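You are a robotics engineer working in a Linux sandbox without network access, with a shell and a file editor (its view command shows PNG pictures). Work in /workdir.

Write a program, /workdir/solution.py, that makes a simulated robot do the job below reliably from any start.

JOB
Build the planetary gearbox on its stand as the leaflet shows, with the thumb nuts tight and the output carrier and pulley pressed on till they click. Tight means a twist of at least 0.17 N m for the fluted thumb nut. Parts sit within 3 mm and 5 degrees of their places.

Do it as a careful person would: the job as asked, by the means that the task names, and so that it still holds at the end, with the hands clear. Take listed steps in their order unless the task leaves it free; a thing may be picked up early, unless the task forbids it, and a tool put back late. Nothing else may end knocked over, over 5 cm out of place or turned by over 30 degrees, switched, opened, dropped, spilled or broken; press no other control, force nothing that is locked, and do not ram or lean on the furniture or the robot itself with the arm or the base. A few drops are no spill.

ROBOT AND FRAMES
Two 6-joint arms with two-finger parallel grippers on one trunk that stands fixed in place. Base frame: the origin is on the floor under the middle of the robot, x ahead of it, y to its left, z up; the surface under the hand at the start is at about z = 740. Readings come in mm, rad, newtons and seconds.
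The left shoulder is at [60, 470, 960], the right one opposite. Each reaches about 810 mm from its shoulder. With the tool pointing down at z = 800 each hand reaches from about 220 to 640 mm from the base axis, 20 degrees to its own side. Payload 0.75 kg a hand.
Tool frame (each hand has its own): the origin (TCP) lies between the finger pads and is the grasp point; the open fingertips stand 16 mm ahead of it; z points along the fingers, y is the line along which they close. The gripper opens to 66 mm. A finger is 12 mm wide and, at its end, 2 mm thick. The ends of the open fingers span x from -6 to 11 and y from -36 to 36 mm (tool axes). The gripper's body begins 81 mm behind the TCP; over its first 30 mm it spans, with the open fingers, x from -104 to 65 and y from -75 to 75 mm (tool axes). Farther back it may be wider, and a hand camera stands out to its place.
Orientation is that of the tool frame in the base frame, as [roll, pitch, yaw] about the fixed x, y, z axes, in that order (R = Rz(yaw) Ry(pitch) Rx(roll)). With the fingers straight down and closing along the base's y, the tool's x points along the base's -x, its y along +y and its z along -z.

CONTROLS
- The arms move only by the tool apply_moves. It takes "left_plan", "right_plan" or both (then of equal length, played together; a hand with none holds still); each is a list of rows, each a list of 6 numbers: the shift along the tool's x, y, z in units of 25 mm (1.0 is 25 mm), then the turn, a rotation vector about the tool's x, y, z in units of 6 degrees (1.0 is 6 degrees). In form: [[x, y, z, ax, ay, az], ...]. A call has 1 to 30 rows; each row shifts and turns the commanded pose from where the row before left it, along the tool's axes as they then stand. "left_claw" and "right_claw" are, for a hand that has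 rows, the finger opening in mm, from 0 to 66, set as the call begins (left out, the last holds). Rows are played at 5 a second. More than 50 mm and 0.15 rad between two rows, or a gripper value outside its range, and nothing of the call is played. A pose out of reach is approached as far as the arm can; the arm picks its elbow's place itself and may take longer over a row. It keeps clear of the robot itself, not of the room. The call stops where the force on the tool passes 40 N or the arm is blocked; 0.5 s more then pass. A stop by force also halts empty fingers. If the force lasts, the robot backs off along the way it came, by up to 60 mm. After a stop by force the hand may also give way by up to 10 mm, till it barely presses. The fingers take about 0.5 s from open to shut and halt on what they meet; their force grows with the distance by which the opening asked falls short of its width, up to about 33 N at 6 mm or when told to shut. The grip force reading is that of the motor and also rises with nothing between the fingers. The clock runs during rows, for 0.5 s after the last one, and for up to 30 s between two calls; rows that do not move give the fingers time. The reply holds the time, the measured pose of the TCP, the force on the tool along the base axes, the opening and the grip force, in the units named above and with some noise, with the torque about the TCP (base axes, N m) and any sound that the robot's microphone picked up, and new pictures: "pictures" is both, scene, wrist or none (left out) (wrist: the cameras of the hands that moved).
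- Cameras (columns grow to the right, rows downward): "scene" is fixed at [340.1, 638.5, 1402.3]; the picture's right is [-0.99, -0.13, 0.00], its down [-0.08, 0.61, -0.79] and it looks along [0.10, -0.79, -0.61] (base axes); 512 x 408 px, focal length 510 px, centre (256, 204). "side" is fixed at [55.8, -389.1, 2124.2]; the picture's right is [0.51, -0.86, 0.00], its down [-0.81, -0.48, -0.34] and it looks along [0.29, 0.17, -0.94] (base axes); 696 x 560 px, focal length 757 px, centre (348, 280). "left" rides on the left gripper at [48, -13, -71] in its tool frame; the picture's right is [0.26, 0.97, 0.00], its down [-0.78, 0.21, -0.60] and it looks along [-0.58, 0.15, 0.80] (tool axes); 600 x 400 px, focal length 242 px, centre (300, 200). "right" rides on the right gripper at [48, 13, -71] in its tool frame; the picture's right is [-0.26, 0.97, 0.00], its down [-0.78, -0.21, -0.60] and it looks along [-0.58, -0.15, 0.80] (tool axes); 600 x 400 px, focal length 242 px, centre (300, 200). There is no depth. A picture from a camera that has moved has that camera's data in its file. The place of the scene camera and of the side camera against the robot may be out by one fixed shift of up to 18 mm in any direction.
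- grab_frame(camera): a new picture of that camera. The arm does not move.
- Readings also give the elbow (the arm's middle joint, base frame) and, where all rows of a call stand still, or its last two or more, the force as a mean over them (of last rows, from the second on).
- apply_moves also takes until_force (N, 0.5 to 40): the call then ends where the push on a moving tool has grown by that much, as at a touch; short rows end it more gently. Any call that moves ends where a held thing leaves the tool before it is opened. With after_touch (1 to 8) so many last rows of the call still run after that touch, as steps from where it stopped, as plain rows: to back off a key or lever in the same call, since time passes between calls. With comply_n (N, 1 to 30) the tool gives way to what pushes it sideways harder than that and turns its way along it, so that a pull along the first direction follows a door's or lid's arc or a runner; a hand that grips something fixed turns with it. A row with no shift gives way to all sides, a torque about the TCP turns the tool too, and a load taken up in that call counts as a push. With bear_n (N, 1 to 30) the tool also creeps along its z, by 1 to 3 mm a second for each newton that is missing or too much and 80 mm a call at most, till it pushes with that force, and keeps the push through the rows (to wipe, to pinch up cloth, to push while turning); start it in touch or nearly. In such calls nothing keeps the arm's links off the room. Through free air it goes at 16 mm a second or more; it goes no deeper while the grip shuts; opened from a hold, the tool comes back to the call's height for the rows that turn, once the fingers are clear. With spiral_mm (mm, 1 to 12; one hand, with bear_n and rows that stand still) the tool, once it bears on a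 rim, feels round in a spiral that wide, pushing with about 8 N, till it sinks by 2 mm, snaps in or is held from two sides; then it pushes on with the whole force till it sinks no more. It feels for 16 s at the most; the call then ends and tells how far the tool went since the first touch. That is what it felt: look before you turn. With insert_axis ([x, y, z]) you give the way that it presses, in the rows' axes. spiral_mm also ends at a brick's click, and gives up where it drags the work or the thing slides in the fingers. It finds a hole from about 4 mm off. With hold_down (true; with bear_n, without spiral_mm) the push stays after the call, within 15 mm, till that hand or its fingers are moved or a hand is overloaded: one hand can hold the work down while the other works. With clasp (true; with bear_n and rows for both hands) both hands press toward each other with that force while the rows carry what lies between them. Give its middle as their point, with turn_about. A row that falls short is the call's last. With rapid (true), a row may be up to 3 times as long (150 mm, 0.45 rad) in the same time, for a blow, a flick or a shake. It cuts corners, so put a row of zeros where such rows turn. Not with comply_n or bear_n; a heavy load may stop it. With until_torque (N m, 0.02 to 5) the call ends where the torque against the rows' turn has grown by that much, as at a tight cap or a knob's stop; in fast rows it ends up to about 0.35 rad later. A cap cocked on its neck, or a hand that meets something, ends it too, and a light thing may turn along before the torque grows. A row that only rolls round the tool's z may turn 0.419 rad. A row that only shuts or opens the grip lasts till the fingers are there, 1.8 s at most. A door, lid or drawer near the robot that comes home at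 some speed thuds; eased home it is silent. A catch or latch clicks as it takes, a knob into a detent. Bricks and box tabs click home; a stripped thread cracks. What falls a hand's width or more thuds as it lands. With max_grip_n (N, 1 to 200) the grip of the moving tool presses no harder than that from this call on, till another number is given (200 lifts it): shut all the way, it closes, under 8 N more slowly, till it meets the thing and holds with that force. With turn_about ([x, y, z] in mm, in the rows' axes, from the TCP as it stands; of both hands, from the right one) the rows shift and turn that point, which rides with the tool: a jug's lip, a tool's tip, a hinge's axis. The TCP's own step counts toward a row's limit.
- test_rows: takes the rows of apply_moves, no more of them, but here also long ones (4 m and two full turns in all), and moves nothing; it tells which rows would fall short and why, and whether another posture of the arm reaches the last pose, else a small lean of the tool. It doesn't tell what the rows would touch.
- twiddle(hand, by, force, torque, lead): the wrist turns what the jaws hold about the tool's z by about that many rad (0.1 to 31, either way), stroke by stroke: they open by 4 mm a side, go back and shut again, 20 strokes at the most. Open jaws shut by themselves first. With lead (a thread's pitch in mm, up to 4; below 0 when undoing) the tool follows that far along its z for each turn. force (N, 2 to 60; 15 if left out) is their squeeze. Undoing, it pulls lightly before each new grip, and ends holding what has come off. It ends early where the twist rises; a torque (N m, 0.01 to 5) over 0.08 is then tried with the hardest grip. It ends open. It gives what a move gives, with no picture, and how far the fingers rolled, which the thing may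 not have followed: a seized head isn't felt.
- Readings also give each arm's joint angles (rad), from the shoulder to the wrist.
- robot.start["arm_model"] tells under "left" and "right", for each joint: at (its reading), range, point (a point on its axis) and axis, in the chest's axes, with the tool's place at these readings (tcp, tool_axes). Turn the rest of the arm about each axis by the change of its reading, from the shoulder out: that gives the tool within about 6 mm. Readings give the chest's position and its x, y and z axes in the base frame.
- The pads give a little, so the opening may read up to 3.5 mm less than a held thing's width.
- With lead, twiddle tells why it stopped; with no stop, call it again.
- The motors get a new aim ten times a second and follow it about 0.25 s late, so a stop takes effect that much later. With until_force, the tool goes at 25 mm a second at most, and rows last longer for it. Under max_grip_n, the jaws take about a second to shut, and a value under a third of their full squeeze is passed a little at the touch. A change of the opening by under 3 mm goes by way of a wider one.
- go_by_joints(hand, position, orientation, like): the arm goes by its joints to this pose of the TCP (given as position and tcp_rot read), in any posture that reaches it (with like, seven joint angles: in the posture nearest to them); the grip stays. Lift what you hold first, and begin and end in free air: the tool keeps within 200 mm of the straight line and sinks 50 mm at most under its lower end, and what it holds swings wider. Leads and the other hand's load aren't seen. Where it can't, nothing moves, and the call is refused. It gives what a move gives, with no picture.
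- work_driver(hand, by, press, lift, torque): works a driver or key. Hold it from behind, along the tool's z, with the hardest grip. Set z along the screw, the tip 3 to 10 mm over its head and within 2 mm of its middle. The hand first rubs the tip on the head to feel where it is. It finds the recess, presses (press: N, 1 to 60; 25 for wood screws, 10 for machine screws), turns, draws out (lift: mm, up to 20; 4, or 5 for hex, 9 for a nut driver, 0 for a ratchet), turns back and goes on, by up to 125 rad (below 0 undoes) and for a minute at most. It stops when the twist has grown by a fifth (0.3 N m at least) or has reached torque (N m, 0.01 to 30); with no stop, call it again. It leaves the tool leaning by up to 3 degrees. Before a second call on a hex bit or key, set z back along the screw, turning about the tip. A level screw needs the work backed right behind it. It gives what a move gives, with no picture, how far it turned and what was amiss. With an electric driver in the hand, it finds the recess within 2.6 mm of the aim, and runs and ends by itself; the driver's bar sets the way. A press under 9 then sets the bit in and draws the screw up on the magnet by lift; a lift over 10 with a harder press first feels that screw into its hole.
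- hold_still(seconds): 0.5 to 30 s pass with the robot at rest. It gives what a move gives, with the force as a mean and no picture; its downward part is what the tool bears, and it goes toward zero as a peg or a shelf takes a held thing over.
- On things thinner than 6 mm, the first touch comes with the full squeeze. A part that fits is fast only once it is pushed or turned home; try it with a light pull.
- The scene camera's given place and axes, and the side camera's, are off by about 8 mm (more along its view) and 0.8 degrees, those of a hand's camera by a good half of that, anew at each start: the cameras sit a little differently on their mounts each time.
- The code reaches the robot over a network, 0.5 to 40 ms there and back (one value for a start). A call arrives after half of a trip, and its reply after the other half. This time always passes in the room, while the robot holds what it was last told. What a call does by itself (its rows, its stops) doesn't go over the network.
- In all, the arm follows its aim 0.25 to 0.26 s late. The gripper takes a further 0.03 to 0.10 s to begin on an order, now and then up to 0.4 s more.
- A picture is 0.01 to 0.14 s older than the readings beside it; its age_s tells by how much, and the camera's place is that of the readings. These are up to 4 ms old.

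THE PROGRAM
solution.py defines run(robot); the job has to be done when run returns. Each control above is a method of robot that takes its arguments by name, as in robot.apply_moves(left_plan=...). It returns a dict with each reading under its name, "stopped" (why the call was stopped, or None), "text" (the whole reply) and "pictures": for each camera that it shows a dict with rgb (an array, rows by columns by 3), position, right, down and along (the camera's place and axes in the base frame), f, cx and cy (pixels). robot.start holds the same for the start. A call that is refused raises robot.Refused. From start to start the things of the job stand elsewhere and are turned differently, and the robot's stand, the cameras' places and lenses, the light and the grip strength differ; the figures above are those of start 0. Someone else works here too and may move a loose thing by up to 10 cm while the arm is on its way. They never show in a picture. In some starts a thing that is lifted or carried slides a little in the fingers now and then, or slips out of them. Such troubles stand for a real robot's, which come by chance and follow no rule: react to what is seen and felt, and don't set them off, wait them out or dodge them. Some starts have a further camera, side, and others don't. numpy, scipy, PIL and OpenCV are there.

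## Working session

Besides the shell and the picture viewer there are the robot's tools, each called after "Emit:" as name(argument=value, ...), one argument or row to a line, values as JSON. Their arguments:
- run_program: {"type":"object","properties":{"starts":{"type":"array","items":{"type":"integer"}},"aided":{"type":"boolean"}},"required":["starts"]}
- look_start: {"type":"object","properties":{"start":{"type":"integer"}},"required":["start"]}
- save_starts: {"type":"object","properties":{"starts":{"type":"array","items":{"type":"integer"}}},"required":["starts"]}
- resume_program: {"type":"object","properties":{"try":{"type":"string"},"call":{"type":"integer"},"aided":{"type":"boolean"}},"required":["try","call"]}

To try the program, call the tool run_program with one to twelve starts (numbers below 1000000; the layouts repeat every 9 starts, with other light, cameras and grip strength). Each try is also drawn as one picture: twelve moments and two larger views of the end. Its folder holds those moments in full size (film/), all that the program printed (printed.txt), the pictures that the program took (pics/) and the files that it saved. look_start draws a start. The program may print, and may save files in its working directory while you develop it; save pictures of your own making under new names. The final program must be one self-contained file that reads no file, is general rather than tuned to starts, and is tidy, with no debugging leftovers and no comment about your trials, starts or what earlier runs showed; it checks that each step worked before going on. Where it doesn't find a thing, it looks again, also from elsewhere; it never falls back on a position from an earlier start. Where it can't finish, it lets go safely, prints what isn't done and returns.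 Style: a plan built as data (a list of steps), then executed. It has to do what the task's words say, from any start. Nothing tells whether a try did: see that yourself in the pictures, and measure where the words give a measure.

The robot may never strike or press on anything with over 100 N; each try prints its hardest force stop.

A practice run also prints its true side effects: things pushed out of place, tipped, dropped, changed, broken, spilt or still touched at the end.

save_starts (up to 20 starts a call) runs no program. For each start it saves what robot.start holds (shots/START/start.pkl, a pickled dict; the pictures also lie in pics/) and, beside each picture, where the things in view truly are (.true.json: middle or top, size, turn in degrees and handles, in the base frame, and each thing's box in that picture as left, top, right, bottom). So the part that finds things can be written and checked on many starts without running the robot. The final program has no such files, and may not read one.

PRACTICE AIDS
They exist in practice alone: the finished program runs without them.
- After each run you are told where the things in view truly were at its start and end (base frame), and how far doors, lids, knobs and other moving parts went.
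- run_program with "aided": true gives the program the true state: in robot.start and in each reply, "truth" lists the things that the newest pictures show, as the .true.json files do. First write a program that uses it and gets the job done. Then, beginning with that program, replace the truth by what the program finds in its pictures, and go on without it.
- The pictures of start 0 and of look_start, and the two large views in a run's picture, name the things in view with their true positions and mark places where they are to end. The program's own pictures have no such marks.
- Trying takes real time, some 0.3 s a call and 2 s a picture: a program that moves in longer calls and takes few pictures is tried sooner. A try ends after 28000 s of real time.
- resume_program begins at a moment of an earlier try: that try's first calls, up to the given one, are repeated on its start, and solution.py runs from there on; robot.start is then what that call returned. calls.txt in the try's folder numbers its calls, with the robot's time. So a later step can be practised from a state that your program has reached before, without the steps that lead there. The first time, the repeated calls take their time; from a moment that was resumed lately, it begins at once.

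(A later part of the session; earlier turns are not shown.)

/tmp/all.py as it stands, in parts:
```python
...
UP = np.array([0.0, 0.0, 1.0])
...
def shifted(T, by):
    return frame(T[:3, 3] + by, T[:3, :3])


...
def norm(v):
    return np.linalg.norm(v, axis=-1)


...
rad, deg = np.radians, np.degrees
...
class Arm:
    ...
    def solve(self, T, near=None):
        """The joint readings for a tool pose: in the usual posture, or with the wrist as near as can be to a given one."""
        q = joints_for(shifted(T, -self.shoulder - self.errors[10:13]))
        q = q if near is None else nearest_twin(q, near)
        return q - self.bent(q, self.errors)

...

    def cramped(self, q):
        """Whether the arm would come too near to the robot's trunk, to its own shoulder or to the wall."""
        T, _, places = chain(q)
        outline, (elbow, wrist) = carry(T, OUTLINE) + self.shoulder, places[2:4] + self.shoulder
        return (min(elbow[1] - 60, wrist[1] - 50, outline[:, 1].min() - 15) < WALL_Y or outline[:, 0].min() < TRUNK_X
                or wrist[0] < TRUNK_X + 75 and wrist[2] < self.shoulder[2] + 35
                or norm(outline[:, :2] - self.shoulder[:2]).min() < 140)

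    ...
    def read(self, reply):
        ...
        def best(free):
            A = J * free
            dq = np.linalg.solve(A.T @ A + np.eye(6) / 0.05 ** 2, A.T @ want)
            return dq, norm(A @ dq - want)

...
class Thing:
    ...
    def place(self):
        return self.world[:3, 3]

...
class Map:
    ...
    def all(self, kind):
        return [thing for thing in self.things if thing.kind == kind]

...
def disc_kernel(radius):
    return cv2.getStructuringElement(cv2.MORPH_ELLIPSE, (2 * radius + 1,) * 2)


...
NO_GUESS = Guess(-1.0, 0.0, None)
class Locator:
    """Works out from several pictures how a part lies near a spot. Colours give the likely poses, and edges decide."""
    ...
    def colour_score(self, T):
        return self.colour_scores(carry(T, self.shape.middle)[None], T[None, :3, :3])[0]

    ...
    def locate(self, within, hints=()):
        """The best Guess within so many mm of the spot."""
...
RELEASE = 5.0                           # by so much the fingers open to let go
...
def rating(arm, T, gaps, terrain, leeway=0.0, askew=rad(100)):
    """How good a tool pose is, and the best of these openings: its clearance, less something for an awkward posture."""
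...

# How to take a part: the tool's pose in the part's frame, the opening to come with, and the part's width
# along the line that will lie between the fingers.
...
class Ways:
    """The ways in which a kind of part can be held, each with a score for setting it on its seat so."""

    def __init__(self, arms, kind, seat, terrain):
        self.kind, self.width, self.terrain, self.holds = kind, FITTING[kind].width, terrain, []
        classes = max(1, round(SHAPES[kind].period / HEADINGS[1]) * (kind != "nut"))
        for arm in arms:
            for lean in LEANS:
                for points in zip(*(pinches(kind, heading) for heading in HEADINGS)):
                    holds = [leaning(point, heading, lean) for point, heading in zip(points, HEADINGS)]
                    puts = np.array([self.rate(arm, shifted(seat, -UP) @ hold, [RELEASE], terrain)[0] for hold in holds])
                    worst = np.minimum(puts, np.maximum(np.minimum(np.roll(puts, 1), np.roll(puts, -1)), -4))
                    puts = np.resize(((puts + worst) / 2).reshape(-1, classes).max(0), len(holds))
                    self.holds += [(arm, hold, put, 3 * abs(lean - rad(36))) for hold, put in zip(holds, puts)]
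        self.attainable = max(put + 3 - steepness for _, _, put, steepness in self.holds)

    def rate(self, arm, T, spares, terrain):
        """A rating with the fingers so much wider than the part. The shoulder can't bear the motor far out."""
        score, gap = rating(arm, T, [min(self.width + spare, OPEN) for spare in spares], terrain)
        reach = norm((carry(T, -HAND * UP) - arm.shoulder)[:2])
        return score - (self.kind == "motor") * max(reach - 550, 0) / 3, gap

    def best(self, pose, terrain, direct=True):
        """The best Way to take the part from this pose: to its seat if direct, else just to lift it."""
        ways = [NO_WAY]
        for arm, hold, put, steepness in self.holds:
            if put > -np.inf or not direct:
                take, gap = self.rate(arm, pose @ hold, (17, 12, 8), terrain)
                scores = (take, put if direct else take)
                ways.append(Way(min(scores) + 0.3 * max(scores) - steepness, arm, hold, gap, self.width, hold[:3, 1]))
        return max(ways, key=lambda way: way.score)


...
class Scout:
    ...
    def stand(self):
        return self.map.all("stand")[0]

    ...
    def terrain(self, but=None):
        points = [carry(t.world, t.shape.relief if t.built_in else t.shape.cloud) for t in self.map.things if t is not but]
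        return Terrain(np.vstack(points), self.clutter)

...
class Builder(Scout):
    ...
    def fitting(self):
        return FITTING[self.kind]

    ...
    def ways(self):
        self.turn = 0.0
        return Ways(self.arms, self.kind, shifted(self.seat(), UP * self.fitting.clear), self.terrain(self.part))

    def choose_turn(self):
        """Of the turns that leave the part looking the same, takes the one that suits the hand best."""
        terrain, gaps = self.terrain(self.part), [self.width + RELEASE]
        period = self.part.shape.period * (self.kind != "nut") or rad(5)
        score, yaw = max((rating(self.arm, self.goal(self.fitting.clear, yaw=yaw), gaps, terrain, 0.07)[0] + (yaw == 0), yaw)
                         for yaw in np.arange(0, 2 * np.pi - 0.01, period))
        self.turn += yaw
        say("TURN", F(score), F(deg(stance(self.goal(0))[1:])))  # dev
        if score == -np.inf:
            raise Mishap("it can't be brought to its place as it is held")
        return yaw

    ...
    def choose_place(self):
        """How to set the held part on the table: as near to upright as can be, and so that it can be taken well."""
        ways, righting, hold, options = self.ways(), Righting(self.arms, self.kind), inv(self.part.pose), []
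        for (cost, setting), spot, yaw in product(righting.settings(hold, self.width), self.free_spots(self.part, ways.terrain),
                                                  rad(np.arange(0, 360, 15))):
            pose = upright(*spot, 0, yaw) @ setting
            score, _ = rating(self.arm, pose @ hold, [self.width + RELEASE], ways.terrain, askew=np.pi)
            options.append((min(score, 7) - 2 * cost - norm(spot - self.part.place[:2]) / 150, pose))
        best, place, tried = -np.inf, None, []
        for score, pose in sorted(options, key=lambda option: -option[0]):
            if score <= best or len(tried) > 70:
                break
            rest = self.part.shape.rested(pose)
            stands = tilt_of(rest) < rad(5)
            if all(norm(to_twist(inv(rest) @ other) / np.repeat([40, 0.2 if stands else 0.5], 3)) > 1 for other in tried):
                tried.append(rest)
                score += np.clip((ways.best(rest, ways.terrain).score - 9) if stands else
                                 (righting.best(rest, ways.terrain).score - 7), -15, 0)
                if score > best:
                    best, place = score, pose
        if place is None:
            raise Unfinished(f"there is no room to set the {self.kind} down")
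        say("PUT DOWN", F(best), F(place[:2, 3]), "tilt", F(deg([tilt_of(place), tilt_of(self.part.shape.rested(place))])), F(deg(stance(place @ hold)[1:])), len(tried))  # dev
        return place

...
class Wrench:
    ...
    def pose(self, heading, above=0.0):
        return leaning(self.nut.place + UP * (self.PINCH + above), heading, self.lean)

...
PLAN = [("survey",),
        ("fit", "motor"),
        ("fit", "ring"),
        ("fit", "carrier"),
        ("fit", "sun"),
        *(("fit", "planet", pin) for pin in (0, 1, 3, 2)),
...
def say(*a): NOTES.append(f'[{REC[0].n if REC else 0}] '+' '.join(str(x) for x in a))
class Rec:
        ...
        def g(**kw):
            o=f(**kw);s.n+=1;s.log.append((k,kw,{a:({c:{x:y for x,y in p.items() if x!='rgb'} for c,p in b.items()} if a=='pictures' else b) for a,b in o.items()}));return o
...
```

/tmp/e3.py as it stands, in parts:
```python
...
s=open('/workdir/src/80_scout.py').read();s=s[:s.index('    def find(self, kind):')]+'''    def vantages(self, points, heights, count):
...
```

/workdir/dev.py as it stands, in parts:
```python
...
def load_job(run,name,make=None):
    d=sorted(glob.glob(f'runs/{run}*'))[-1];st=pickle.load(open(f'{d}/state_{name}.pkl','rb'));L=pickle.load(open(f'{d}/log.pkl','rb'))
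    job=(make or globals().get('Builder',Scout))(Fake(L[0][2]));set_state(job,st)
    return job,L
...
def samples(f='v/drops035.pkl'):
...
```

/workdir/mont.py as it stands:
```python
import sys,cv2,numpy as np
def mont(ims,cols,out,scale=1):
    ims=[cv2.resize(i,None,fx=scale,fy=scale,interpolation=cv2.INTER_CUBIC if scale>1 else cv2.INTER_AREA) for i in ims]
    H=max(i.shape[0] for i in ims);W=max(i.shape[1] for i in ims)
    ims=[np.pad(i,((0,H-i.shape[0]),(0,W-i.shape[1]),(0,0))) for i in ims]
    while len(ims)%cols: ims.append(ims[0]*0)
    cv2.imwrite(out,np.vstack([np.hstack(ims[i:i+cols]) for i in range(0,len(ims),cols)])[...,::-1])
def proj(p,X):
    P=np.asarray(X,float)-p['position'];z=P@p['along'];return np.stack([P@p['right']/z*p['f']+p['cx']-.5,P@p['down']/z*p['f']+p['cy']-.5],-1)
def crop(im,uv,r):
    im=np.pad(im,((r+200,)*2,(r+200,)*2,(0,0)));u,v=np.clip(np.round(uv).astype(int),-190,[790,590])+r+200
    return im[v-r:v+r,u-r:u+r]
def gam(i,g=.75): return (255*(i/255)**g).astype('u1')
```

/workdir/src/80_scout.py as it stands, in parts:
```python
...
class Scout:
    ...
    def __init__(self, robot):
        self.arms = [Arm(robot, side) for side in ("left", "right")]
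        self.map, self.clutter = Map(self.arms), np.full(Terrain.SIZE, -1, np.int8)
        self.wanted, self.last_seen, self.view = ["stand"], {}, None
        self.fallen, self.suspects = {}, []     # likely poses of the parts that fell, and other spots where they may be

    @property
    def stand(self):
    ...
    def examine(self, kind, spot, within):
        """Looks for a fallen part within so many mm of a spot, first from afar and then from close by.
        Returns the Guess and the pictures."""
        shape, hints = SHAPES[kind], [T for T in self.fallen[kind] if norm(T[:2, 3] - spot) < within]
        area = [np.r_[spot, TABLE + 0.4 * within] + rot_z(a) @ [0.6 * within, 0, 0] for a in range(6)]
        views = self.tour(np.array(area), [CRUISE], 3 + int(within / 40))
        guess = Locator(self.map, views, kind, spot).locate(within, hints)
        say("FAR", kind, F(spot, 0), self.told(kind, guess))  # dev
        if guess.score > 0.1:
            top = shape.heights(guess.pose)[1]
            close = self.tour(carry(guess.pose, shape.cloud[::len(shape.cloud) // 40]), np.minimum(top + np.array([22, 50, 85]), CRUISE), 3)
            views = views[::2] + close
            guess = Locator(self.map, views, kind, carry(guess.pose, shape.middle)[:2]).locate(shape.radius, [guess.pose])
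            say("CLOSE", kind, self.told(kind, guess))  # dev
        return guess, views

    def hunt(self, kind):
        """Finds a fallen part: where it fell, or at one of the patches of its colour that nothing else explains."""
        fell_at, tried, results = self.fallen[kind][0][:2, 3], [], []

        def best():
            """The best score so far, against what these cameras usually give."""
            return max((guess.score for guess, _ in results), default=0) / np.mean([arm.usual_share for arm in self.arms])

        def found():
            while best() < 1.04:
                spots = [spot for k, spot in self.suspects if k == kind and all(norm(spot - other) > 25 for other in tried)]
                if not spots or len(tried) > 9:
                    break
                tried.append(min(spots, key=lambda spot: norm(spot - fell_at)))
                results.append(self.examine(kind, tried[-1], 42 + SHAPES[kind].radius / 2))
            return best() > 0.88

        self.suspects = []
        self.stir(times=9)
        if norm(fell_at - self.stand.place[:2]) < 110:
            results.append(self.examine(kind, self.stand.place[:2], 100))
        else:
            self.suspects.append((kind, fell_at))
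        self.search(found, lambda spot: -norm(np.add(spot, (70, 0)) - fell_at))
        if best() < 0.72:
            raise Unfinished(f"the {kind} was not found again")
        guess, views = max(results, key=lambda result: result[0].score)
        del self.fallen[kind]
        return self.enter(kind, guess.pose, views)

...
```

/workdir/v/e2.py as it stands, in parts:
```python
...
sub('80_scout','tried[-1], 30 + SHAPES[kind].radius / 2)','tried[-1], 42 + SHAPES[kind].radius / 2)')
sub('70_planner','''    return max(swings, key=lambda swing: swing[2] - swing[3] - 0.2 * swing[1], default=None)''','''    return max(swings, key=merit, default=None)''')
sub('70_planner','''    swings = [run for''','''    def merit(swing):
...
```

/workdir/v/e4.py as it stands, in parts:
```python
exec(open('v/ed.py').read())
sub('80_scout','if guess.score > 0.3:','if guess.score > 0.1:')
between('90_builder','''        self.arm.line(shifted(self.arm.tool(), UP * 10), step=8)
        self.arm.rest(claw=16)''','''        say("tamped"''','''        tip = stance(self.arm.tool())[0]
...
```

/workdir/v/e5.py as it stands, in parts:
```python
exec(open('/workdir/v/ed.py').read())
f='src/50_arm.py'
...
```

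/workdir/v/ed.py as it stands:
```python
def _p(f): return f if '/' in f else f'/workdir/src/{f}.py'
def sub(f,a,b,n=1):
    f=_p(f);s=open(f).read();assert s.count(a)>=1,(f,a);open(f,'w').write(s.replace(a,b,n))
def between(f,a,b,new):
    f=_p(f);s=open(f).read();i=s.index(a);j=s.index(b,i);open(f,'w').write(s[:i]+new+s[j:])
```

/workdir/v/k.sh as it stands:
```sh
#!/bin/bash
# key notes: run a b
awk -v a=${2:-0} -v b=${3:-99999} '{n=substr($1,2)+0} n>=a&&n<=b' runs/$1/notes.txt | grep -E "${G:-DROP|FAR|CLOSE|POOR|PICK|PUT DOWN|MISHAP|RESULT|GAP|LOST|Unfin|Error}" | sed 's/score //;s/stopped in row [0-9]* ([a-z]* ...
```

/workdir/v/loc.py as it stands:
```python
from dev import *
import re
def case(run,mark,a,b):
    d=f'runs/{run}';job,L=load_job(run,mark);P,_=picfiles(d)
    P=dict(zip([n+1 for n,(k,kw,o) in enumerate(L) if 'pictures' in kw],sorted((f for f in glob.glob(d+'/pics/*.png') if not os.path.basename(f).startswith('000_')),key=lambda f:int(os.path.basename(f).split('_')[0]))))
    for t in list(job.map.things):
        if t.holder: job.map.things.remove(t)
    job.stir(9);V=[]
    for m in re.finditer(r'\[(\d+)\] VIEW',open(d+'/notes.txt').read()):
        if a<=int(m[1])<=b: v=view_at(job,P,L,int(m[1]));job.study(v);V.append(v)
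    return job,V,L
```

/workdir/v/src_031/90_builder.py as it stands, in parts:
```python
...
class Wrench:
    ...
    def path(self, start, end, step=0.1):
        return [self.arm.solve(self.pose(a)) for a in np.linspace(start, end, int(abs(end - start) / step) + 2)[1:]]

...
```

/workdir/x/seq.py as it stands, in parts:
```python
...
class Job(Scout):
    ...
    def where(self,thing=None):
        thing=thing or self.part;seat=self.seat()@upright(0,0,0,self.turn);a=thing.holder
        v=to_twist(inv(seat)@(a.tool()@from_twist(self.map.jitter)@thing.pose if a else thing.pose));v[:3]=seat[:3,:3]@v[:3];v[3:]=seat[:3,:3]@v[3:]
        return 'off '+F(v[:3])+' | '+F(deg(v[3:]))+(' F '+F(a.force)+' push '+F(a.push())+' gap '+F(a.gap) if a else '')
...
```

View /workdir/v/a.png

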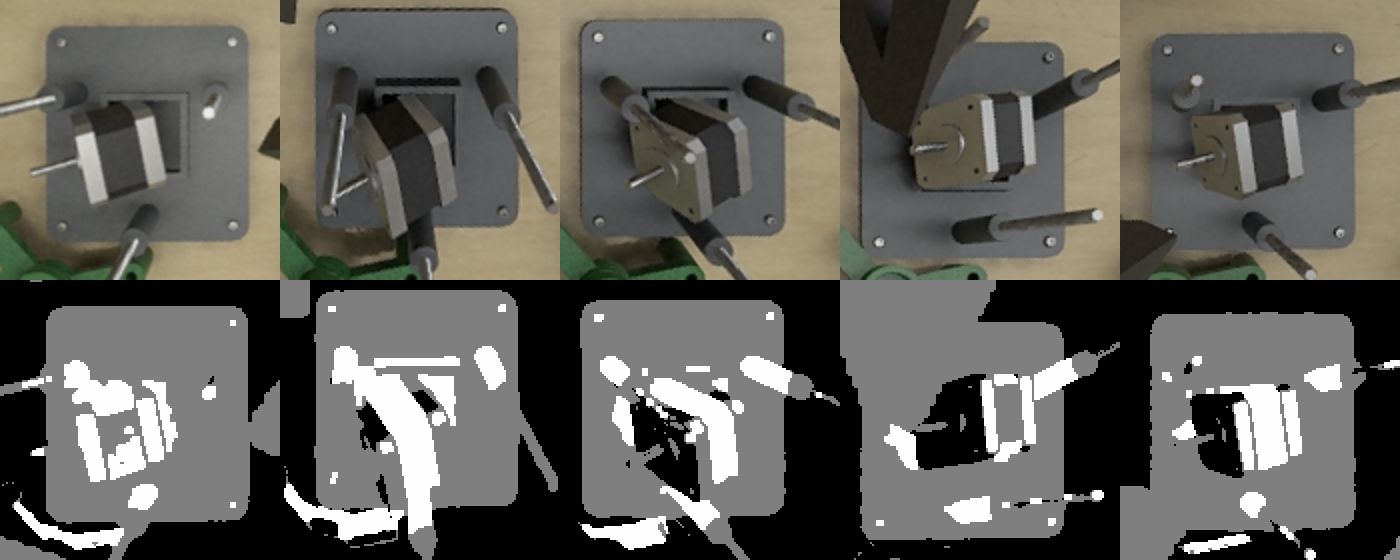

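```bash
cd /workdir && sed -n 1,110p src/65_finding.py; cat v/t6.py
```

```text
# ---------------------------------------------------------------- finding things by colour and outline

# Log ratios of red to green and of green to blue, less those of the table.
COLOURS = {"table": (0, 0), "grey": (-0.11, -0.27), "blue": (-0.42, -0.7), "green": (-0.5, 0.15),
           "orange": (0.38, 0.22), "amber": (0.58, 0.75), "red": (0.62, -0.14), "yellow": (0.05, 0.46)}
FAMILIES = [("grey",), ("blue",), ("green",), ("orange", "amber", "red"), ("yellow",)]
COLOUR_OF = {"ring": "blue", "bridge": "green", "planet": "orange", "collar": "red", "sun": "yellow"}
TELLTALES = {"nut": (("yellow", "orange"), 0.008), "collar": (("red",), 0.15)}      # colours, and their least share
COUNTS = {kind: {"planet": 4, "nut": 3}.get(kind, 1) for kind in SHAPES}


def codes_of(names):
    return [list(COLOURS).index(name) for name in names]


def family_of(kind):
    return next(family for family in FAMILIES if COLOUR_OF.get(kind, "grey") in family)


def disc_kernel(radius):
    return cv2.getStructuringElement(cv2.MORPH_ELLIPSE, (2 * radius + 1,) * 2)


def filled(mask):
    """The mask with its cracks closed and its holes filled."""
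    mask = cv2.morphologyEx(mask.astype(np.uint8), cv2.MORPH_CLOSE, disc_kernel(2))
    return cv2.drawContours(mask, cv2.findContours(mask, cv2.RETR_EXTERNAL, cv2.CHAIN_APPROX_SIMPLE)[0], -1, 1, cv2.FILLED)


class Ground:
    """A picture laid out on the table's plane, as a grid of colour codes: 0 for the table, -1 where unseen."""
    STEP, CELLS = 1.25, 480

    def __init__(self, view):
        self.eye = view.pose[:3, 3]
        self.corner = self.eye[:2] - self.STEP * self.CELLS / 2
        points = self.points(np.moveaxis(np.indices((self.CELLS,) * 2), 0, -1))
        coarse = points[1::3, 1::3]
        seen = view.clear(coarse.reshape(-1, 3)).reshape(coarse.shape[:2]) & (norm(coarse - self.eye) < 1.65 * (self.eye[2] - TABLE))
        seen = cv2.erode(np.kron(seen, np.ones((3, 3), np.uint8)), disc_kernel(3)) > 0
        logs = np.log(cv2.GaussianBlur(view.sample(view.rgb, view.project(points)).astype(np.float32), (0, 0), 0.8) + 4)
        tint, self.light = -np.diff(logs, axis=-1), logs.mean(-1)
        self.codes = np.full(seen.shape, -1)
        if seen.sum() < 500:
            return
        usual = np.median(tint[seen], axis=0)
        plain = (seen & (norm(tint - usual) < 0.1)).astype(np.float32)
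        weight = cv2.blur(plain, (61, 61))[..., None]
        tint -= (cv2.blur(tint * plain[..., None], (61, 61)) + 0.02 * usual) / (weight + 0.02)
        self.codes[seen] = norm(tint[seen][:, None] - np.array(list(COLOURS.values()))).argmin(1)
        self.codes[seen & (self.codes == 0) & (self.light < np.median(self.light[seen]) - 0.9)] = 1

    def points(self, cells):
        xy = self.corner + self.STEP * np.asarray(cells, float)
        return np.concatenate([xy, np.full(xy.shape[:-1] + (1,), TABLE)], -1)

    def cells(self, points):
        """The cells that these points hide. Those beyond the grid fall on its border."""
        xy = self.eye[:2] + (points[..., :2] - self.eye[:2]) * (self.eye[2] - TABLE) / np.maximum(self.eye[2] - points[..., 2:], 10)
        return tuple(np.moveaxis(np.clip(np.round((xy - self.corner) / self.STEP).astype(int), 0, self.CELLS - 1), -1, 0))

    def heights(self, shape, T):
        """For each cell, the height at which the line of sight meets a shape at T, or 0."""
        points, heights = carry(T, shape.cloud[::2]), np.zeros(self.codes.shape, np.float32)
        np.maximum.at(heights, self.cells(points), points[:, 2])
        return cv2.morphologyEx(heights, cv2.MORPH_CLOSE, disc_kernel(2))

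    def cover(self, shape, T):
        """The cells that a shape at T hides, with those that show through it."""
        mask = np.zeros(self.codes.shape, np.uint8)
        mask[self.cells(carry(T, shape.cloud[::2]))] = 1
        return np.pad(filled(mask[1:-1, 1:-1]), 1) > 0

    def evidence(self, kind, things):
        """For each cell: 1 if it has this kind's colour and nothing known explains that, -1 if it has another colour
        that is explained. Also the height under which the cell tells nothing."""
        heights = [self.heights(thing.shape, thing.world) for thing in things]
        roof, explained = np.max(heights, 0), self.codes == 0
        for thing, own in zip(things, heights):
            showing, alike = (own > 0) & (own == roof), np.isin(self.codes, codes_of(family_of(thing.kind)))
            if (showing & alike).any() and thing.kind not in COLOUR_OF:
                alike &= abs(self.light - np.median(self.light[showing & alike])) < 0.45
            explained |= alike & (cv2.dilate(showing.astype(np.uint8), disc_kernel(1)) > 0)
        new = cv2.morphologyEx((~explained).astype(np.uint8), cv2.MORPH_OPEN, np.ones((3, 3)))
        return np.where(np.isin(self.codes, codes_of(family_of(kind))), new, new - 1.0), np.where(self.codes < 0, np.inf, roof)

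    def gone(self, thing, covered):
        """Whether a thing that wasn't made out is really away: its place is bare, or in plain sight."""
        cover = self.cover(thing.shape, thing.world)
        codes = self.codes[cover & ~covered]
        seen, steep = (codes >= 0).sum(), norm(thing.place[:2] - self.eye[:2]) < 0.6 * (self.eye[2] - TABLE)
        return seen > 0.9 * cover.sum() and steep or seen > 0.4 * cover.sum() and (codes == 0).sum() > 0.7 * seen

    def chart(self, clutter, known, loose):
        """Enters what this picture shows of bare table (0) and of unknown things (1) in the terrain's grid.
        What was unknown where a loose part now stands becomes unseen (-1)."""
        marks = cv2.morphologyEx(((self.codes > 0) & ~known).astype(np.uint8), cv2.MORPH_OPEN, disc_kernel(3)) + np.uint8(1)
        marks[(self.codes < 0) | known] = 0
        marks[loose] = 3
        offset = self.corner - Terrain.CORNER
        marks = cv2.warpAffine(marks, np.array([[self.STEP, 0, offset[1]], [0, self.STEP, offset[0]]]), clutter.shape[::-1],
                               flags=cv2.INTER_NEAREST)
        clutter[:] = np.choose(marks, [clutter, 0, 1, -abs(clutter)])

    def blobs(self, known):
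        """The patches of one colour outside the known cells, largest first, each with its family of colours."""
        found = []
        for family in FAMILIES:
from dev import *
S=samples()
def centre(s):
    st=s['map'].all('stand')[0].place;true=np.array([535,-90,740] if st[0]<560 else [585,-40,740]);return s['truth']['centre']+st-true
def err(s,T):
    sh=SHAPES[s['kind']];return norm(carry(T,[0,0,sh.top/2])-centre(s))-OFFS.get(s['kind'],0),deg(tilt_of(T))
OFFS={'ring':6.7,'bridge':12.5}
for i in map(int,sys.argv[1:]):
    s=S[i];t0=time.time();tr=s['truth'];near=norm(s['at']-tr['centre'][:2])<70 and s['over'];spot=s['map'].all('stand')[0].place[:2] if near else np.array(tr['centre'][:2])+[10,-10]
    L=Locator(s['map'],s['views'],s['kind'],spot);L.locate(100 if near else 40);R=sorted(L.guesses,key=lambda g:-g.score)
    o=f"{i} {s['kind']} {tr.get('tilt')} t {time.time()-t0:.0f}"
    for T in L.distinct([g.pose for g in R],3):
        g=next(g for g in R if g.pose is T);o+=' | '+F([g.score,g.share,L.colour_score(T)],2)+' err '+F(err(s,T))
    print(o);pickle.dump([tuple(g) for g in R],open(f'/tmp/R{i}.pkl','wb'));sys.stdout.flush()
```

```bash
cd /workdir && cat > v/t17.py <<'E'
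exec(open("v/loc.py").read())
job,V,L=case('038_start48','motor0_mishap0',60,86)
for vs in (V[:5],V[:5:2]+V[5:8]):
    t=time.time();lo=Locator(job.map,vs,'motor',job.stand.place[:2]);g=lo.locate(100);print(len(V),time.time()-t,job.told('motor',g),lo.colour_score(g.pose));sys.stdout.flush()
E
python3 - <<'E'
exec(open('/workdir/v/ed.py').read())
sub('65_finding',"""        roof, explained = np.max(heights, 0), self.codes == 0
""","""        roof = np.max(heights, 0)
        explained = (self.codes == 0) & (cv2.erode(roof, disc_kernel(2)) == 0)     # bare metal mirrors the table
""")
E
timeout 550 ./py v/t17.py 2>&1 | tail -5; sed -n 1,63p src/25_parts.py | cut -c1-170
```

```text
8 24.964627742767334 score 0.84/0.73 at 590 -62 779 tilt 67 0.29327774
8 35.219096422195435 score 0.90/0.73 at 590 -62 779 tilt 67 0.33071628


# ---------------------------------------------------------------- the parts, each standing on z = 0 about its own axis

STUD_CIRCLE, PIN_CIRCLE = 50.0, 24.0

# pinch, width: the height of the fingertips on the part, and its width there.
# seat, entry: the height over the table of the part's underside when it is home, and where it first meets its guide.
# clear: how far over its seat the fingers are still sure to be clear. let_go: from where it is left to slide home.
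# leeway: by how much more it may seem to stand high, and yet be past the last edge that it can catch on.
Fitting = namedtuple("Fitting", "pinch width seat entry clear let_go leeway", defaults=[0.0, 0.0, 3.2])
FITTING = {"motor": Fitting(46.0, 4.8, 6.0, 15.7),
           "ring": Fitting(16.5, 9.4, 44.0, 101.0),
           "carrier": Fitting(20.0, 6.8, 49.1, 67.5),
           "sun": Fitting(14.5, 14.6, 54.3, 67.5, clear=2.5, let_go=2.5),
           "planet": Fitting(14.5, 14.6, 54.3, 79.5, clear=4.5, let_go=4.5),
           "output": Fitting(32.0, 9.9, 73.2, 79.5),
           "bridge": Fitting(30.0, 35.6, 65.4, 102.0),
           "nut": Fitting(7.5, 23.0, 92.2, 101.0, clear=6.2, let_go=6.2, leeway=1.6),
           "bearing": Fitting(5.5, 25.5, 95.3, 123.0, clear=4.0, let_go=2.8),
           "collar": Fitting(4.0, 16.8, 103.2, 123.0),
           "pulley": Fitting(6.0, 28.0, 112.0, 123.0)}


def make_shapes():
    lugs = lambda r: around(3, disc(r, STUD_CIRCLE))
    arms = around(3, plate((STUD_CIRCLE + 8) / 2, 8, 7.99, (STUD_CIRCLE + 8) / 2))
    pins = lambda r: around(4, disc(r, PIN_CIRCLE))
    square = turned(plate(24.6, 24.6, 7.9), np.pi / 4)
    chamfered = lambda across: both(plate(21.12, 21.12), turned(plate(across, across), np.pi / 4))
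    teeth = toothed(12, (9.47, 11.3, 12.0, 13.0, 13.65), (1.48, 1.37, 1.27, 0.85, 0.4))
    inner_teeth = turned(toothed(36, (34.85, 38.57), (2.58, 0.76)), rad(5))
    housing = join(disc(44.2), arms)
    flutes = lambda x, y: np.hypot(x, y) - 11.33 - 0.6 * (1 - 2 * abs(np.sin(4 * np.arctan2(y, x))) ** 1.3)
    screws = lambda x, y: np.hypot(abs(x) - 56.3, abs(y) - 52.6) - 2.3
    tube = lambda outer, bore: cut(disc(outer), disc(bore))
    gear = lambda bore: Shape([(0, 9.8, cut(teeth, disc(bore))), (9.8, 18.6, tube(7.32, bore))],
                              size=15, turns=12, spacing=0.6)
    return {
        "stand": Shape([(0, 5.8, plate(66, 62, 10.7)), (5.8, 15.7, cut(plate(25.4, 25.4), plate(21.45, 21.45))),
                        (5.8, 43.9, lugs(7.3)), (43.9, 101, lugs(2.55))], [(5.8, screws)],
                       size=70, turns=1, spacing=1.6),
        "motor": Shape([(0, 8.9, chamfered(26.9)), (8.9, 29.6, chamfered(25.1)),
                        (29.6, 37.8, cut(chamfered(26.9), turned(around(4, disc(1.2, 21.9)), np.pi / 4))),
                        (37.8, 39.6, disc(10.9)), (39.6, 61.3, disc(2.4))],
                       [(z, chamfered(26.9)) for z in (8.9, 29.6)], size=24, turns=4),
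        "ring": Shape([(0, 4.8, cut(housing, disc(11.6), lugs(3.3))), (4.8, 20.9, cut(housing, inner_teeth, lugs(3.3)))],
                      size=60, turns=3, spacing=1.2),
        "carrier": Shape([(0, 4.9, cut(square, disc(2.55))), (4.9, 30.4, pins(3.4))], size=33, turns=4),
        "sun": gear(2.57),
        "planet": gear(3.53),
        "output": Shape([(0, 6.9, cut(square, pins(3.6))), (6.9, 49.6, disc(4.93))], size=33, turns=4),
        "bridge": Shape([(0, 19.8, cut(lugs(7.8), lugs(3.3))),
                         (19.8, 25.8, cut(join(arms, disc(17.8)), lugs(3.3), disc(6.2))),
                         (25.8, 29.9, tube(17.8, 6.2)), (29.9, 35.3, tube(17.8, 13.0))], size=60, turns=3, spacing=1.2),
        "nut": Shape([(0, 3.6, tube(7.4, 3.2)), (3.6, 14.7, cut(flutes, disc(3.2)))], [(14.7, disc(4.46))],
                     size=14, turns=8, spacing=0.6),
        "bearing": Shape([(0, 7.85, tube(12.9, 5.45))], [(z, disc(r)) for z in (0, 7.85) for r in (7.65, 10.7)],
                         size=14, spacing=0.7),
        "collar": Shape([(0, 7.3, tube(8.4, 5.25))], size=10, spacing=0.6),
        "pulley": Shape([(0, 5.2, tube(8.5, 5.1)), (5.2, 6.5, tube(14, 5.1)), (6.5, 14.7, tube(11.5, 5.1)),
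                         (14.7, 15.8, tube(14, 5.1))], size=15, spacing=0.7),
    }
```

```bash
cd /workdir && ./py - <<'E'
from dev import *
S=samples();print(len(S));print([(i,s['kind']) for i,s in enumerate(S) if s['over']])
E
G="PICK|TURN" W=100 v/k.sh 037_start27 0 99999 | head -40
```

```text
23
[(0, 'motor'), (1, 'ring'), (2, 'carrier'), (3, 'sun'), (4, 'planet'), (5, 'planet'), (7, 'planet'), (8, 'output'), (9, 'nut'), (10, 'bridge'), (11, 'nut'), (12, 'collar'), (13, 'bearing'), (14, 'pulley'), (15, 'nut'), (16, 'pulley'), (17, 'bearing'), (18, 'collar'), (19, 'nut'), (20, 'motor'), (21, 'ring'), (22, 'carrier')]
[31] PICK motor right 125.5 34.1 roll 0.0 4.8 21.8 11.7
[52] TURN 9.4 0.8 35.0
[54] TURN 10.4 0.9 34.9
[77] PICK ring left -57.7 42.0 roll -0.1 9.4 26.4 12.2
[135] PICK ring right 20.0 38.0 roll 0.0 9.4 26.4 10.8
[148] TURN 10.1 110.2 37.8
[150] TURN 10.1 110.0 37.4
[185] PICK carrier left -3.0 50.0 roll -0.0 6.8 23.8 12.7
[203] TURN 11.6 -23.1 49.6
[205] TURN 11.7 -23.1 49.8
[237] PICK sun right 7.9 34.0 roll -0.0 14.6 31.6 9.8
[253] TURN 7.5 2.1 33.7
[255] TURN 7.5 1.8 33.9
[276] PICK planet right -0.9 34.0 roll 0.0 14.6 31.6 10.7
[290] TURN 8.6 -4.3 33.9
[292] TURN 7.5 -3.9 34.0
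[318] PICK planet right 53.1 29.9 roll 0.1 14.6 31.6 12.0
[330] TURN 9.5 70.9 30.2
[332] TURN 10.5 70.7 30.2
[357] PICK planet right 79.3 41.9 roll 0.0 14.6 31.6 7.4
[371] TURN 6.3 112.0 41.5
[373] TURN 6.2 112.1 41.3
[398] PICK planet right 1.3 38.0 roll 0.0 14.6 31.6 10.8
[415] TURN 8.4 -16.4 37.7
[417] TURN 8.4 -16.5 37.9
[441] PICK output right 75.1 33.9 roll 0.0 9.9 26.9 13.8
[455] TURN 11.9 78.3 33.9
[457] TURN 11.9 78.3 33.9
[485] PICK bridge right -2.5 38.1 roll 0.1 35.6 52.6 14.0
[500] TURN 11.9 -4.2 38.4
[502] TURN 11.9 -4.2 38.4
[533] PICK nut right 32.4 34.0 roll 0.0 23.0 40.0 12.7
[549] TURN 11.0 65.3 34.3
[551] TURN 12.0 64.7 34.1
[797] PICK nut right -43.3 42.0 roll -0.0 23.0 40.0 13.8
[812] TURN 11.1 26.3 41.5
[814] TURN 12.1 26.1 41.6
[991] PICK nut right -41.9 34.0 roll 0.0 23.0 40.0 14.1
[1007] TURN 11.2 50.8 34.0
[1010] TURN 12.2 51.1 34.2
```

```bash
cd /workdir && (timeout 560 ./py v/t6.py 0 2 3 5 8 9 11 12 13 14 16 17 18 19 20 22 > /tmp/reg1.txt 2>&1 &) ; cat > v/flips.py <<'E'
from dev import *
import re
tot=fl=0
for d in sorted(glob.glob(f'runs/{sys.argv[1]}*')):
    L=pickle.load(open(d+'/log.pkl','rb'));o=[];pick=None
    for l in open(d+'/notes.txt'):
        w=l.split()
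        if len(w)<3 or not w[0].startswith('['): continue
        if w[1]=='PICK': pick=w;n0=None
        if w[1]=='held' and pick and n0 is None: n0=int(w[0][1:-1])
        if w[1]=='PUT': pick=None
        if w[1]=='TURN' and pick and n0:
            if not o or o[-1][0] is not pick: o.append([pick,n0,None])
            o[-1][2]=int(w[0][1:-1])
    s=''
    for p,a,b in o:
        q=[L[n-1][2][p[3]+'_joint angles'][5] for n in (a,b)];f=q[0]*q[1]<0;tot+=1;fl+=f
        if f: s+=f' {p[2]}{p[3][0]}:{p[-1]}'
    print(d[-2:],len(o),s)
print(fl,tot)
E
./py v/flips.py 037
```

```text
27 16  motorr:11.7 ringr:10.8 nutr:14.1
28 16  motorr:10.6 sunr:9.8 planetr:9.5 planetr:10.7 planetr:7.7 outputr:12.7 nutr:12.7 nutr:12.7 bearingr:12.7 pulleyr:12.7
29 16  planetr:10.2 planetr:8.6 planetr:10.4 outputr:12.6 nutr:14.1 bearingr:12.9
t3 16  carrierr:11.9 sunr:9.0 planetr:9.9 planetr:7.7 outputr:13.6 nutr:9.3 nutr:14.0
30 16  carrierr:12.0 sunr:9.3 planetr:9.4 outputr:12.7 nutr:9.4 nutr:13.7 nutr:14.2
31 18  motorr:10.1 carrierl:11.4 planetr:10.7 outputr:14.0 nutr:10.4 nutr:13.9 bearingr:12.8 bearingr:12.7 bearingr:14.0
32 15  ringl:9.0 planetr:10.1 planetr:9.8 planetr:10.4 outputr:13.7 nutr:13.7
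33 16  motorr:9.9 planetr:10.7 outputr:12.6 nutr:9.1 nutr:12.6 nutr:12.6 bearingr:12.8 pulleyr:12.5
34 17  sunr:9.1 planetr:10.5 planetr:8.0 planetr:10.7 outputr:13.4 nutr:10.0 nutr:12.9 bearingr:12.9
35 16  motorr:10.0 carrierl:11.9 planetr:9.7 planetr:10.9 planetr:4.2 planetr:10.6 nutr:12.7 nutr:13.8 bearingr:12.8 collarr:10.5
36 16  ringr:9.6 planetr:11.4 nutr:13.7
37 16  motorr:10.0 planetr:10.5 planetr:8.0 planetr:10.4 bearingr:14.1 pulleyr:12.7
83 194
```

```bash
cd /workdir && python3 - <<'E'
exec(open('/workdir/v/ed.py').read())
sub('50_arm',"""    def cramped(self, q):""","""    def wrist_side(self, T):
        \"\"\"To which side, 0 or 1, the wrist is bent at this pose.\"\"\"
        return int(self.solve(T)[4] > 0)

    def cramped(self, q):""")
sub('70_planner',"""# How to take a part: the tool's""","""def roundabout(score):
    \"\"\"What a rating is worth if the wrist must bend over to its other side on the way, which swings the load high and wide.\"\"\"
    return min(score, 4.2 + score / 10)


# How to take a part: the tool's""")
sub('70_planner',"""each with a score for setting it on its seat so.""","""each with a score, for either side of the wrist, for setting it on its seat so.""")
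between('70_planner',"""                    puts = np.array([self.rate(arm, shifted(seat""","""    def rate(self""","""                    homes = [shifted(seat, -UP) @ hold for hold in holds]
                    puts = np.array([self.rate(arm, T, [RELEASE], terrain)[0] for T in homes])
                    worst = np.minimum(puts, np.maximum(np.minimum(np.roll(puts, 1), np.roll(puts, -1)), -4))
                    puts = np.where([[arm.wrist_side(T) == side for side in (0, 1)] for T in homes], (puts + worst)[:, None] / 2, -np.inf)
                    puts = np.resize(puts.reshape(-1, classes, 2).max(0), puts.shape)
                    self.holds += [(arm, hold, put, 3 * abs(lean - rad(36))) for hold, put in zip(holds, puts)]
        self.attainable = max(roundabout(puts.max()) + 3 - steepness for _, _, puts, steepness in self.holds)

""")
sub('70_planner',"""        for arm, hold, put, steepness in self.holds:
            if put > -np.inf or not direct:
                take, gap = self.rate(arm, pose @ hold, (17, 12, 8), terrain)
                scores = (take, put if direct else take)
""","""        for arm, hold, puts, steepness in self.holds:
            if puts.max() > -np.inf or not direct:
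                (take, gap), side = self.rate(arm, pose @ hold, (17, 12, 8), terrain), arm.wrist_side(pose @ hold)
                scores = (take, max(puts[side], roundabout(puts[1 - side])) if direct else take)
""")
sub('90_builder',"""        score, yaw = max((rating(self.arm, self.goal(self.fitting.clear, yaw=yaw), gaps, terrain, 0.07)[0] + (yaw == 0), yaw)
                         for yaw in np.arange(0, 2 * np.pi - 0.01, period))
""","""
        def merit(yaw):
            goal = self.goal(self.fitting.clear, yaw=yaw)
            score, _ = rating(self.arm, goal, gaps, terrain, 0.07)
            return (roundabout(score) if self.arm.bends_over(goal) else score) + (yaw == 0)

        score, yaw = max((merit(yaw), yaw) for yaw in np.arange(0, 2 * np.pi - 0.01, period))
""")
sub('50_arm',"""    def cramped(self, q):""","""    def bends_over(self, T):
        return self.wrist_side(T) != (self.q[4] > 0)

    def cramped(self, q):""")
sub('90_builder',"""            options.append((min(score, 7) - 2 * cost - norm(spot - self.part.place[:2]) / 150, pose))
""","""            score = roundabout(score) if self.arm.bends_over(pose @ hold) else score
            options.append((min(score, 7) - 2 * cost - norm(spot - self.part.place[:2]) / 150, pose))
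""")
E
cat > v/t18.py <<'E'
from dev import *
order=[(s[1],(s+(0,))[2]) for s in PLAN if s[0]=='fit']
marks=['survey']+[f'{s[1]}{(s+(0,))[2]}_{s[0]}' for s in PLAN[1:-1]]
for st in sys.argv[1:]:
    o=st
    for m,s in zip(marks,PLAN[1:-1]):
        if s[0]!='fit' or not os.path.exists(f'runs/037_start{st}/state_{m}.pkl'): continue
        job,L=load_job(f'037_start{st}',m);job.kind,job.number=s[1],(s+(0,))[2]
        loose=[t for t in job.map.all(s[1]) if t.loose]
        if not loose: continue
        job.part=min(loose,key=lambda t:norm(t.place-job.stand.place));w=job.ways();way=w.best(job.part.pose,job.terrain())
        if way.arm is None: o+=f' {s[1][:3]}:none';continue
        a,h,puts,_=next(x for x in w.holds if x[1] is way.hold);side=a.wrist_side(job.part.pose@h)
        o+=f" {s[1][:3]}{a.side[0]}:{way.score:.1f}{'F'*int(puts[side]<roundabout(puts[1-side]))}"
    print(o);sys.stdout.flush()
E
time timeout 500 ./py v/t18.py 27 28 29 30 35 2>&1 | tail; cat /tmp/reg1.txt | cut -c1-130
```

```text
27 motr:11.4 rinl:2.8 carl:12.7 sunr:9.8 plar:10.7 plar:12.0 plar:7.4 plar:10.8 outr:13.8 brir:14.0 nutr:12.7 nutr:13.8 nutr:14.1 bear:12.7 colr:10.5 pulr:12.7
28 motr:8.5 rinl:8.1 carr:12.3 sunr:9.4 plar:9.5 plar:10.7 plar:7.6 plar:10.5 outr:12.4 brir:12.6 nutr:11.6 nutr:13.4 nutr:12.7 bear:12.7 colr:10.5 pulr:12.7
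29 motl:-0.8F rinl:4.9 carl:11.8 sunr:8.8 plar:8.7 plar:10.2 plar:8.0 plar:10.4 outr:12.4 brir:12.6 nutr:9.5 nutr:12.6 nutr:14.1 bear:12.8 colr:10.9 pulr:12.8
30 motr:9.5 rinl:7.8 carl:11.4 sunr:9.3 plar:9.0 plar:10.2 plar:9.4 plar:11.6 outr:12.3 brir:11.9 nutr:9.4 nutr:13.3 nutr:14.2 bear:12.9 colr:10.5 pulr:12.7
35 motr:7.4F rinl:8.0 carl:11.8 sunr:9.5 plar:9.6 plar:10.8 plar:4.2F plar:10.5 outr:13.7 brir:13.8 nutr:11.2 nutr:12.6 nutr:13.8 bear:12.7 colr:10.5 pulr:12.6
0 motor 90 t 21 | 0.81 0.68 0.41 err 0.7 89.7 | 0.75 0.69 0.38 err 23.6 89.6 | 0.54 0.53 0.32 err 24.5 90.3
2 carrier 4 t 37 | 0.87 0.57 0.68 err 0.6 3.2 | 0.55 0.52 0.52 err 25.6 177.2 | 0.48 0.29 0.72 err 15.3 114.1
3 sun 0 t 43 | 0.82 0.64 0.33 err 0.8 1.5 | 0.71 0.63 0.11 err 5.7 180.0 | 0.70 0.62 0.11 err 5.7 180.0
5 planet 97 t 38 | 0.67 0.51 0.64 err 1.2 98.6 | 0.65 0.49 0.65 err 0.9 100.1 | 0.61 0.46 0.63 err 3.0 112.3
8 output 15 t 39 | 0.89 0.65 0.62 err 0.6 14.2 | 0.51 0.39 0.56 err 0.5 14.6 | 0.51 0.37 0.55 err 0.4 13.8
real	2m19.259s
user	2m16.229s
sys	0m0.791s
```

```bash
cd /workdir && grep -H "ENTER nut" runs/038*/notes.txt | awk '{ if ($7>735) print }' | cut -c1-120 | awk -F: '!s[$1]++' ; grep -h "MISHAP" runs/038*/notes.txt | cut -d' ' -f3- | sort | uniq -c; ./py - <<'E'
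from dev import *
ims=[]
for st in (38,39,40,41):
    job,L=load_job(f'038_start{st}','survey');c=job.clutter
    ims.append(np.repeat(((c[::-2,::-2]+1)*120).astype('u1')[...,None],3,2))
mont(ims,2,'v/a.png',1)
E
cat /tmp/reg1.txt | tail -n +6| cut -c1-100
```

```text
runs/038_start41/notes.txt:[1052] ENTER nut score 0.00/0.00 at 791 -144 757 tilt 124 truth 510 -397 748 tilt 0
runs/038_start42/notes.txt:[751] ENTER nut score 0.00/0.00 at 740 -254 747 tilt 0 truth 742 -252 748 tilt 0
runs/038_start44/notes.txt:[1246] ENTER nut score 0.00/0.00 at 763 -171 753 tilt 48 truth 635 -40 845 tilt 0
runs/038_start46/notes.txt:[798] ENTER nut score 0.00/0.00 at 748 -400 748 tilt 0 truth 746 -400 748 tilt 0
     63 injected
      3 it can't be brought to its place as it is held
      4 it has slipped out of the fingers
      4 it was not made out in the fingers
      3 it was not where it had been seen
     44 no hand can take it where it lies
```

View /workdir/v/a.png

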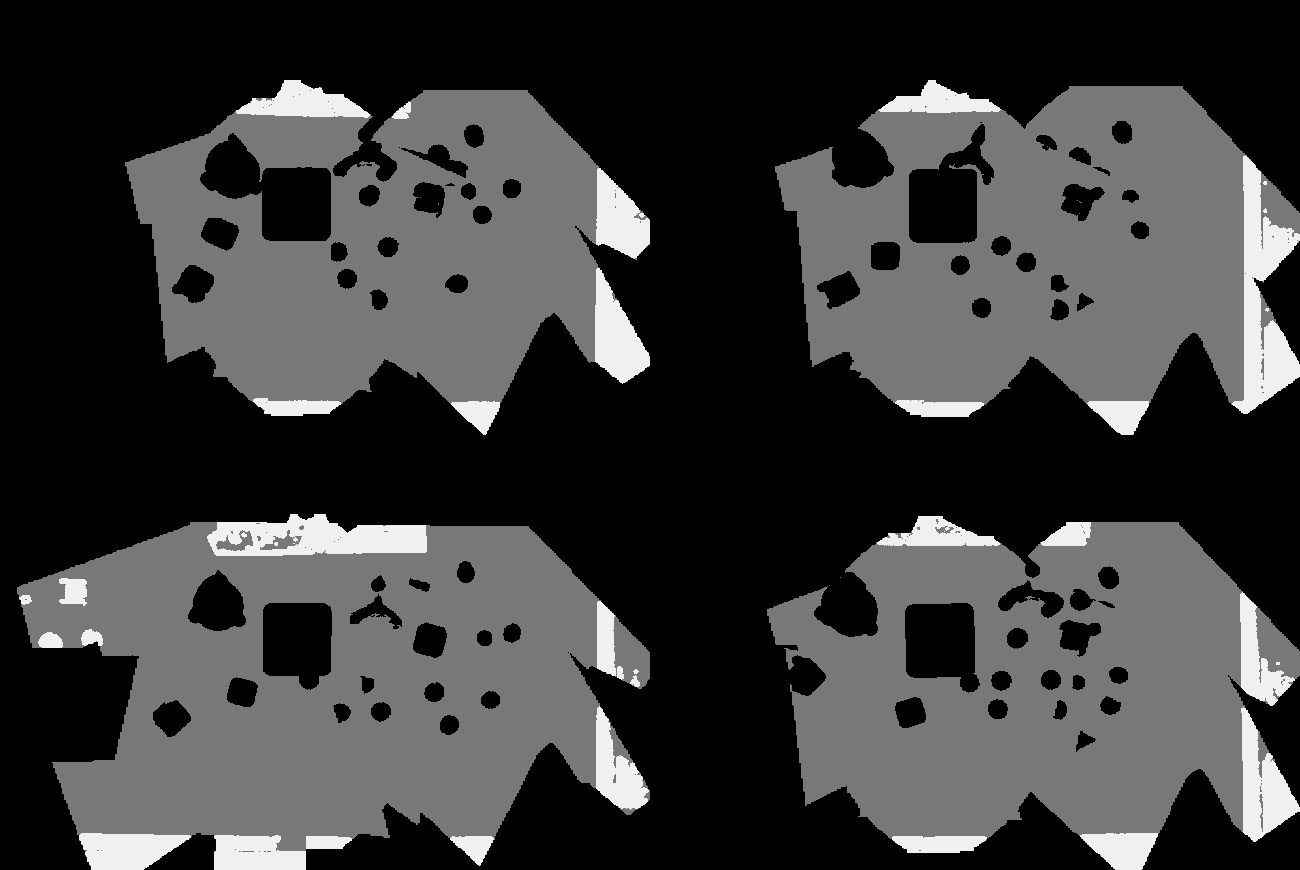

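```bash
cd /workdir && python3 - <<'E'
exec(open('/workdir/v/ed.py').read())
sub('80_scout',"""and other spots where they may be
""","""and other spots where they may be
        self.letdowns = []                      # places where a part seemed to lie, but no hand could take it
""")
sub('80_scout',"""            say("CLOSE", kind, self.told(kind, guess))  # dev
""","""            say("CLOSE", kind, self.told(kind, guess))  # dev
            if sum(norm(guess.pose[:3, 3] - place) < 25 for place in self.letdowns) > 1:
                guess = NO_GUESS
""")
sub('80_scout',"was not found again\")","was not found again within reach\")")
sub('90_builder',"""        if way.arm is None:
""","""        if way.arm is None:
            self.letdowns.append(self.part.place)
""")
E
sed -n '/^class Thing/,/^class Map/p' src/60_map.py; cat /tmp/reg1.txt | tail -n +6| cut -c1-100
```

```text
class Thing:
    def __init__(self, kind, pose, slot):
        self.kind, self.shape, self.slot = kind, SHAPES[kind], slot
        self.pose = pose                # in the world, or in the tool frame of its holder
        self.holder, self.built_in = None, kind == "stand"

    @property
    def world(self):
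        return self.pose if self.holder is None else self.holder.tool() @ self.pose

    @property
    def loose(self):
        return self.holder is None and not self.built_in

    @property
    def place(self):
        return self.world[:3, 3]

    @property
    def middle(self):
        return carry(self.world, self.shape.middle)

    @property
    def standing(self):
        """Whether it stands on the table, the right way up."""
        return self.holder is None and tilt_of(self.pose) < rad(5) and abs(self.place[2] - TABLE) < 3


class Map:
9 nut 53 t 45 | 0.47 0.46 0.48 err 75.5 61.0 | 0.47 0.44 0.50 err 75.5 61.3 | 0.46 0.45 0.48 err 75.
```

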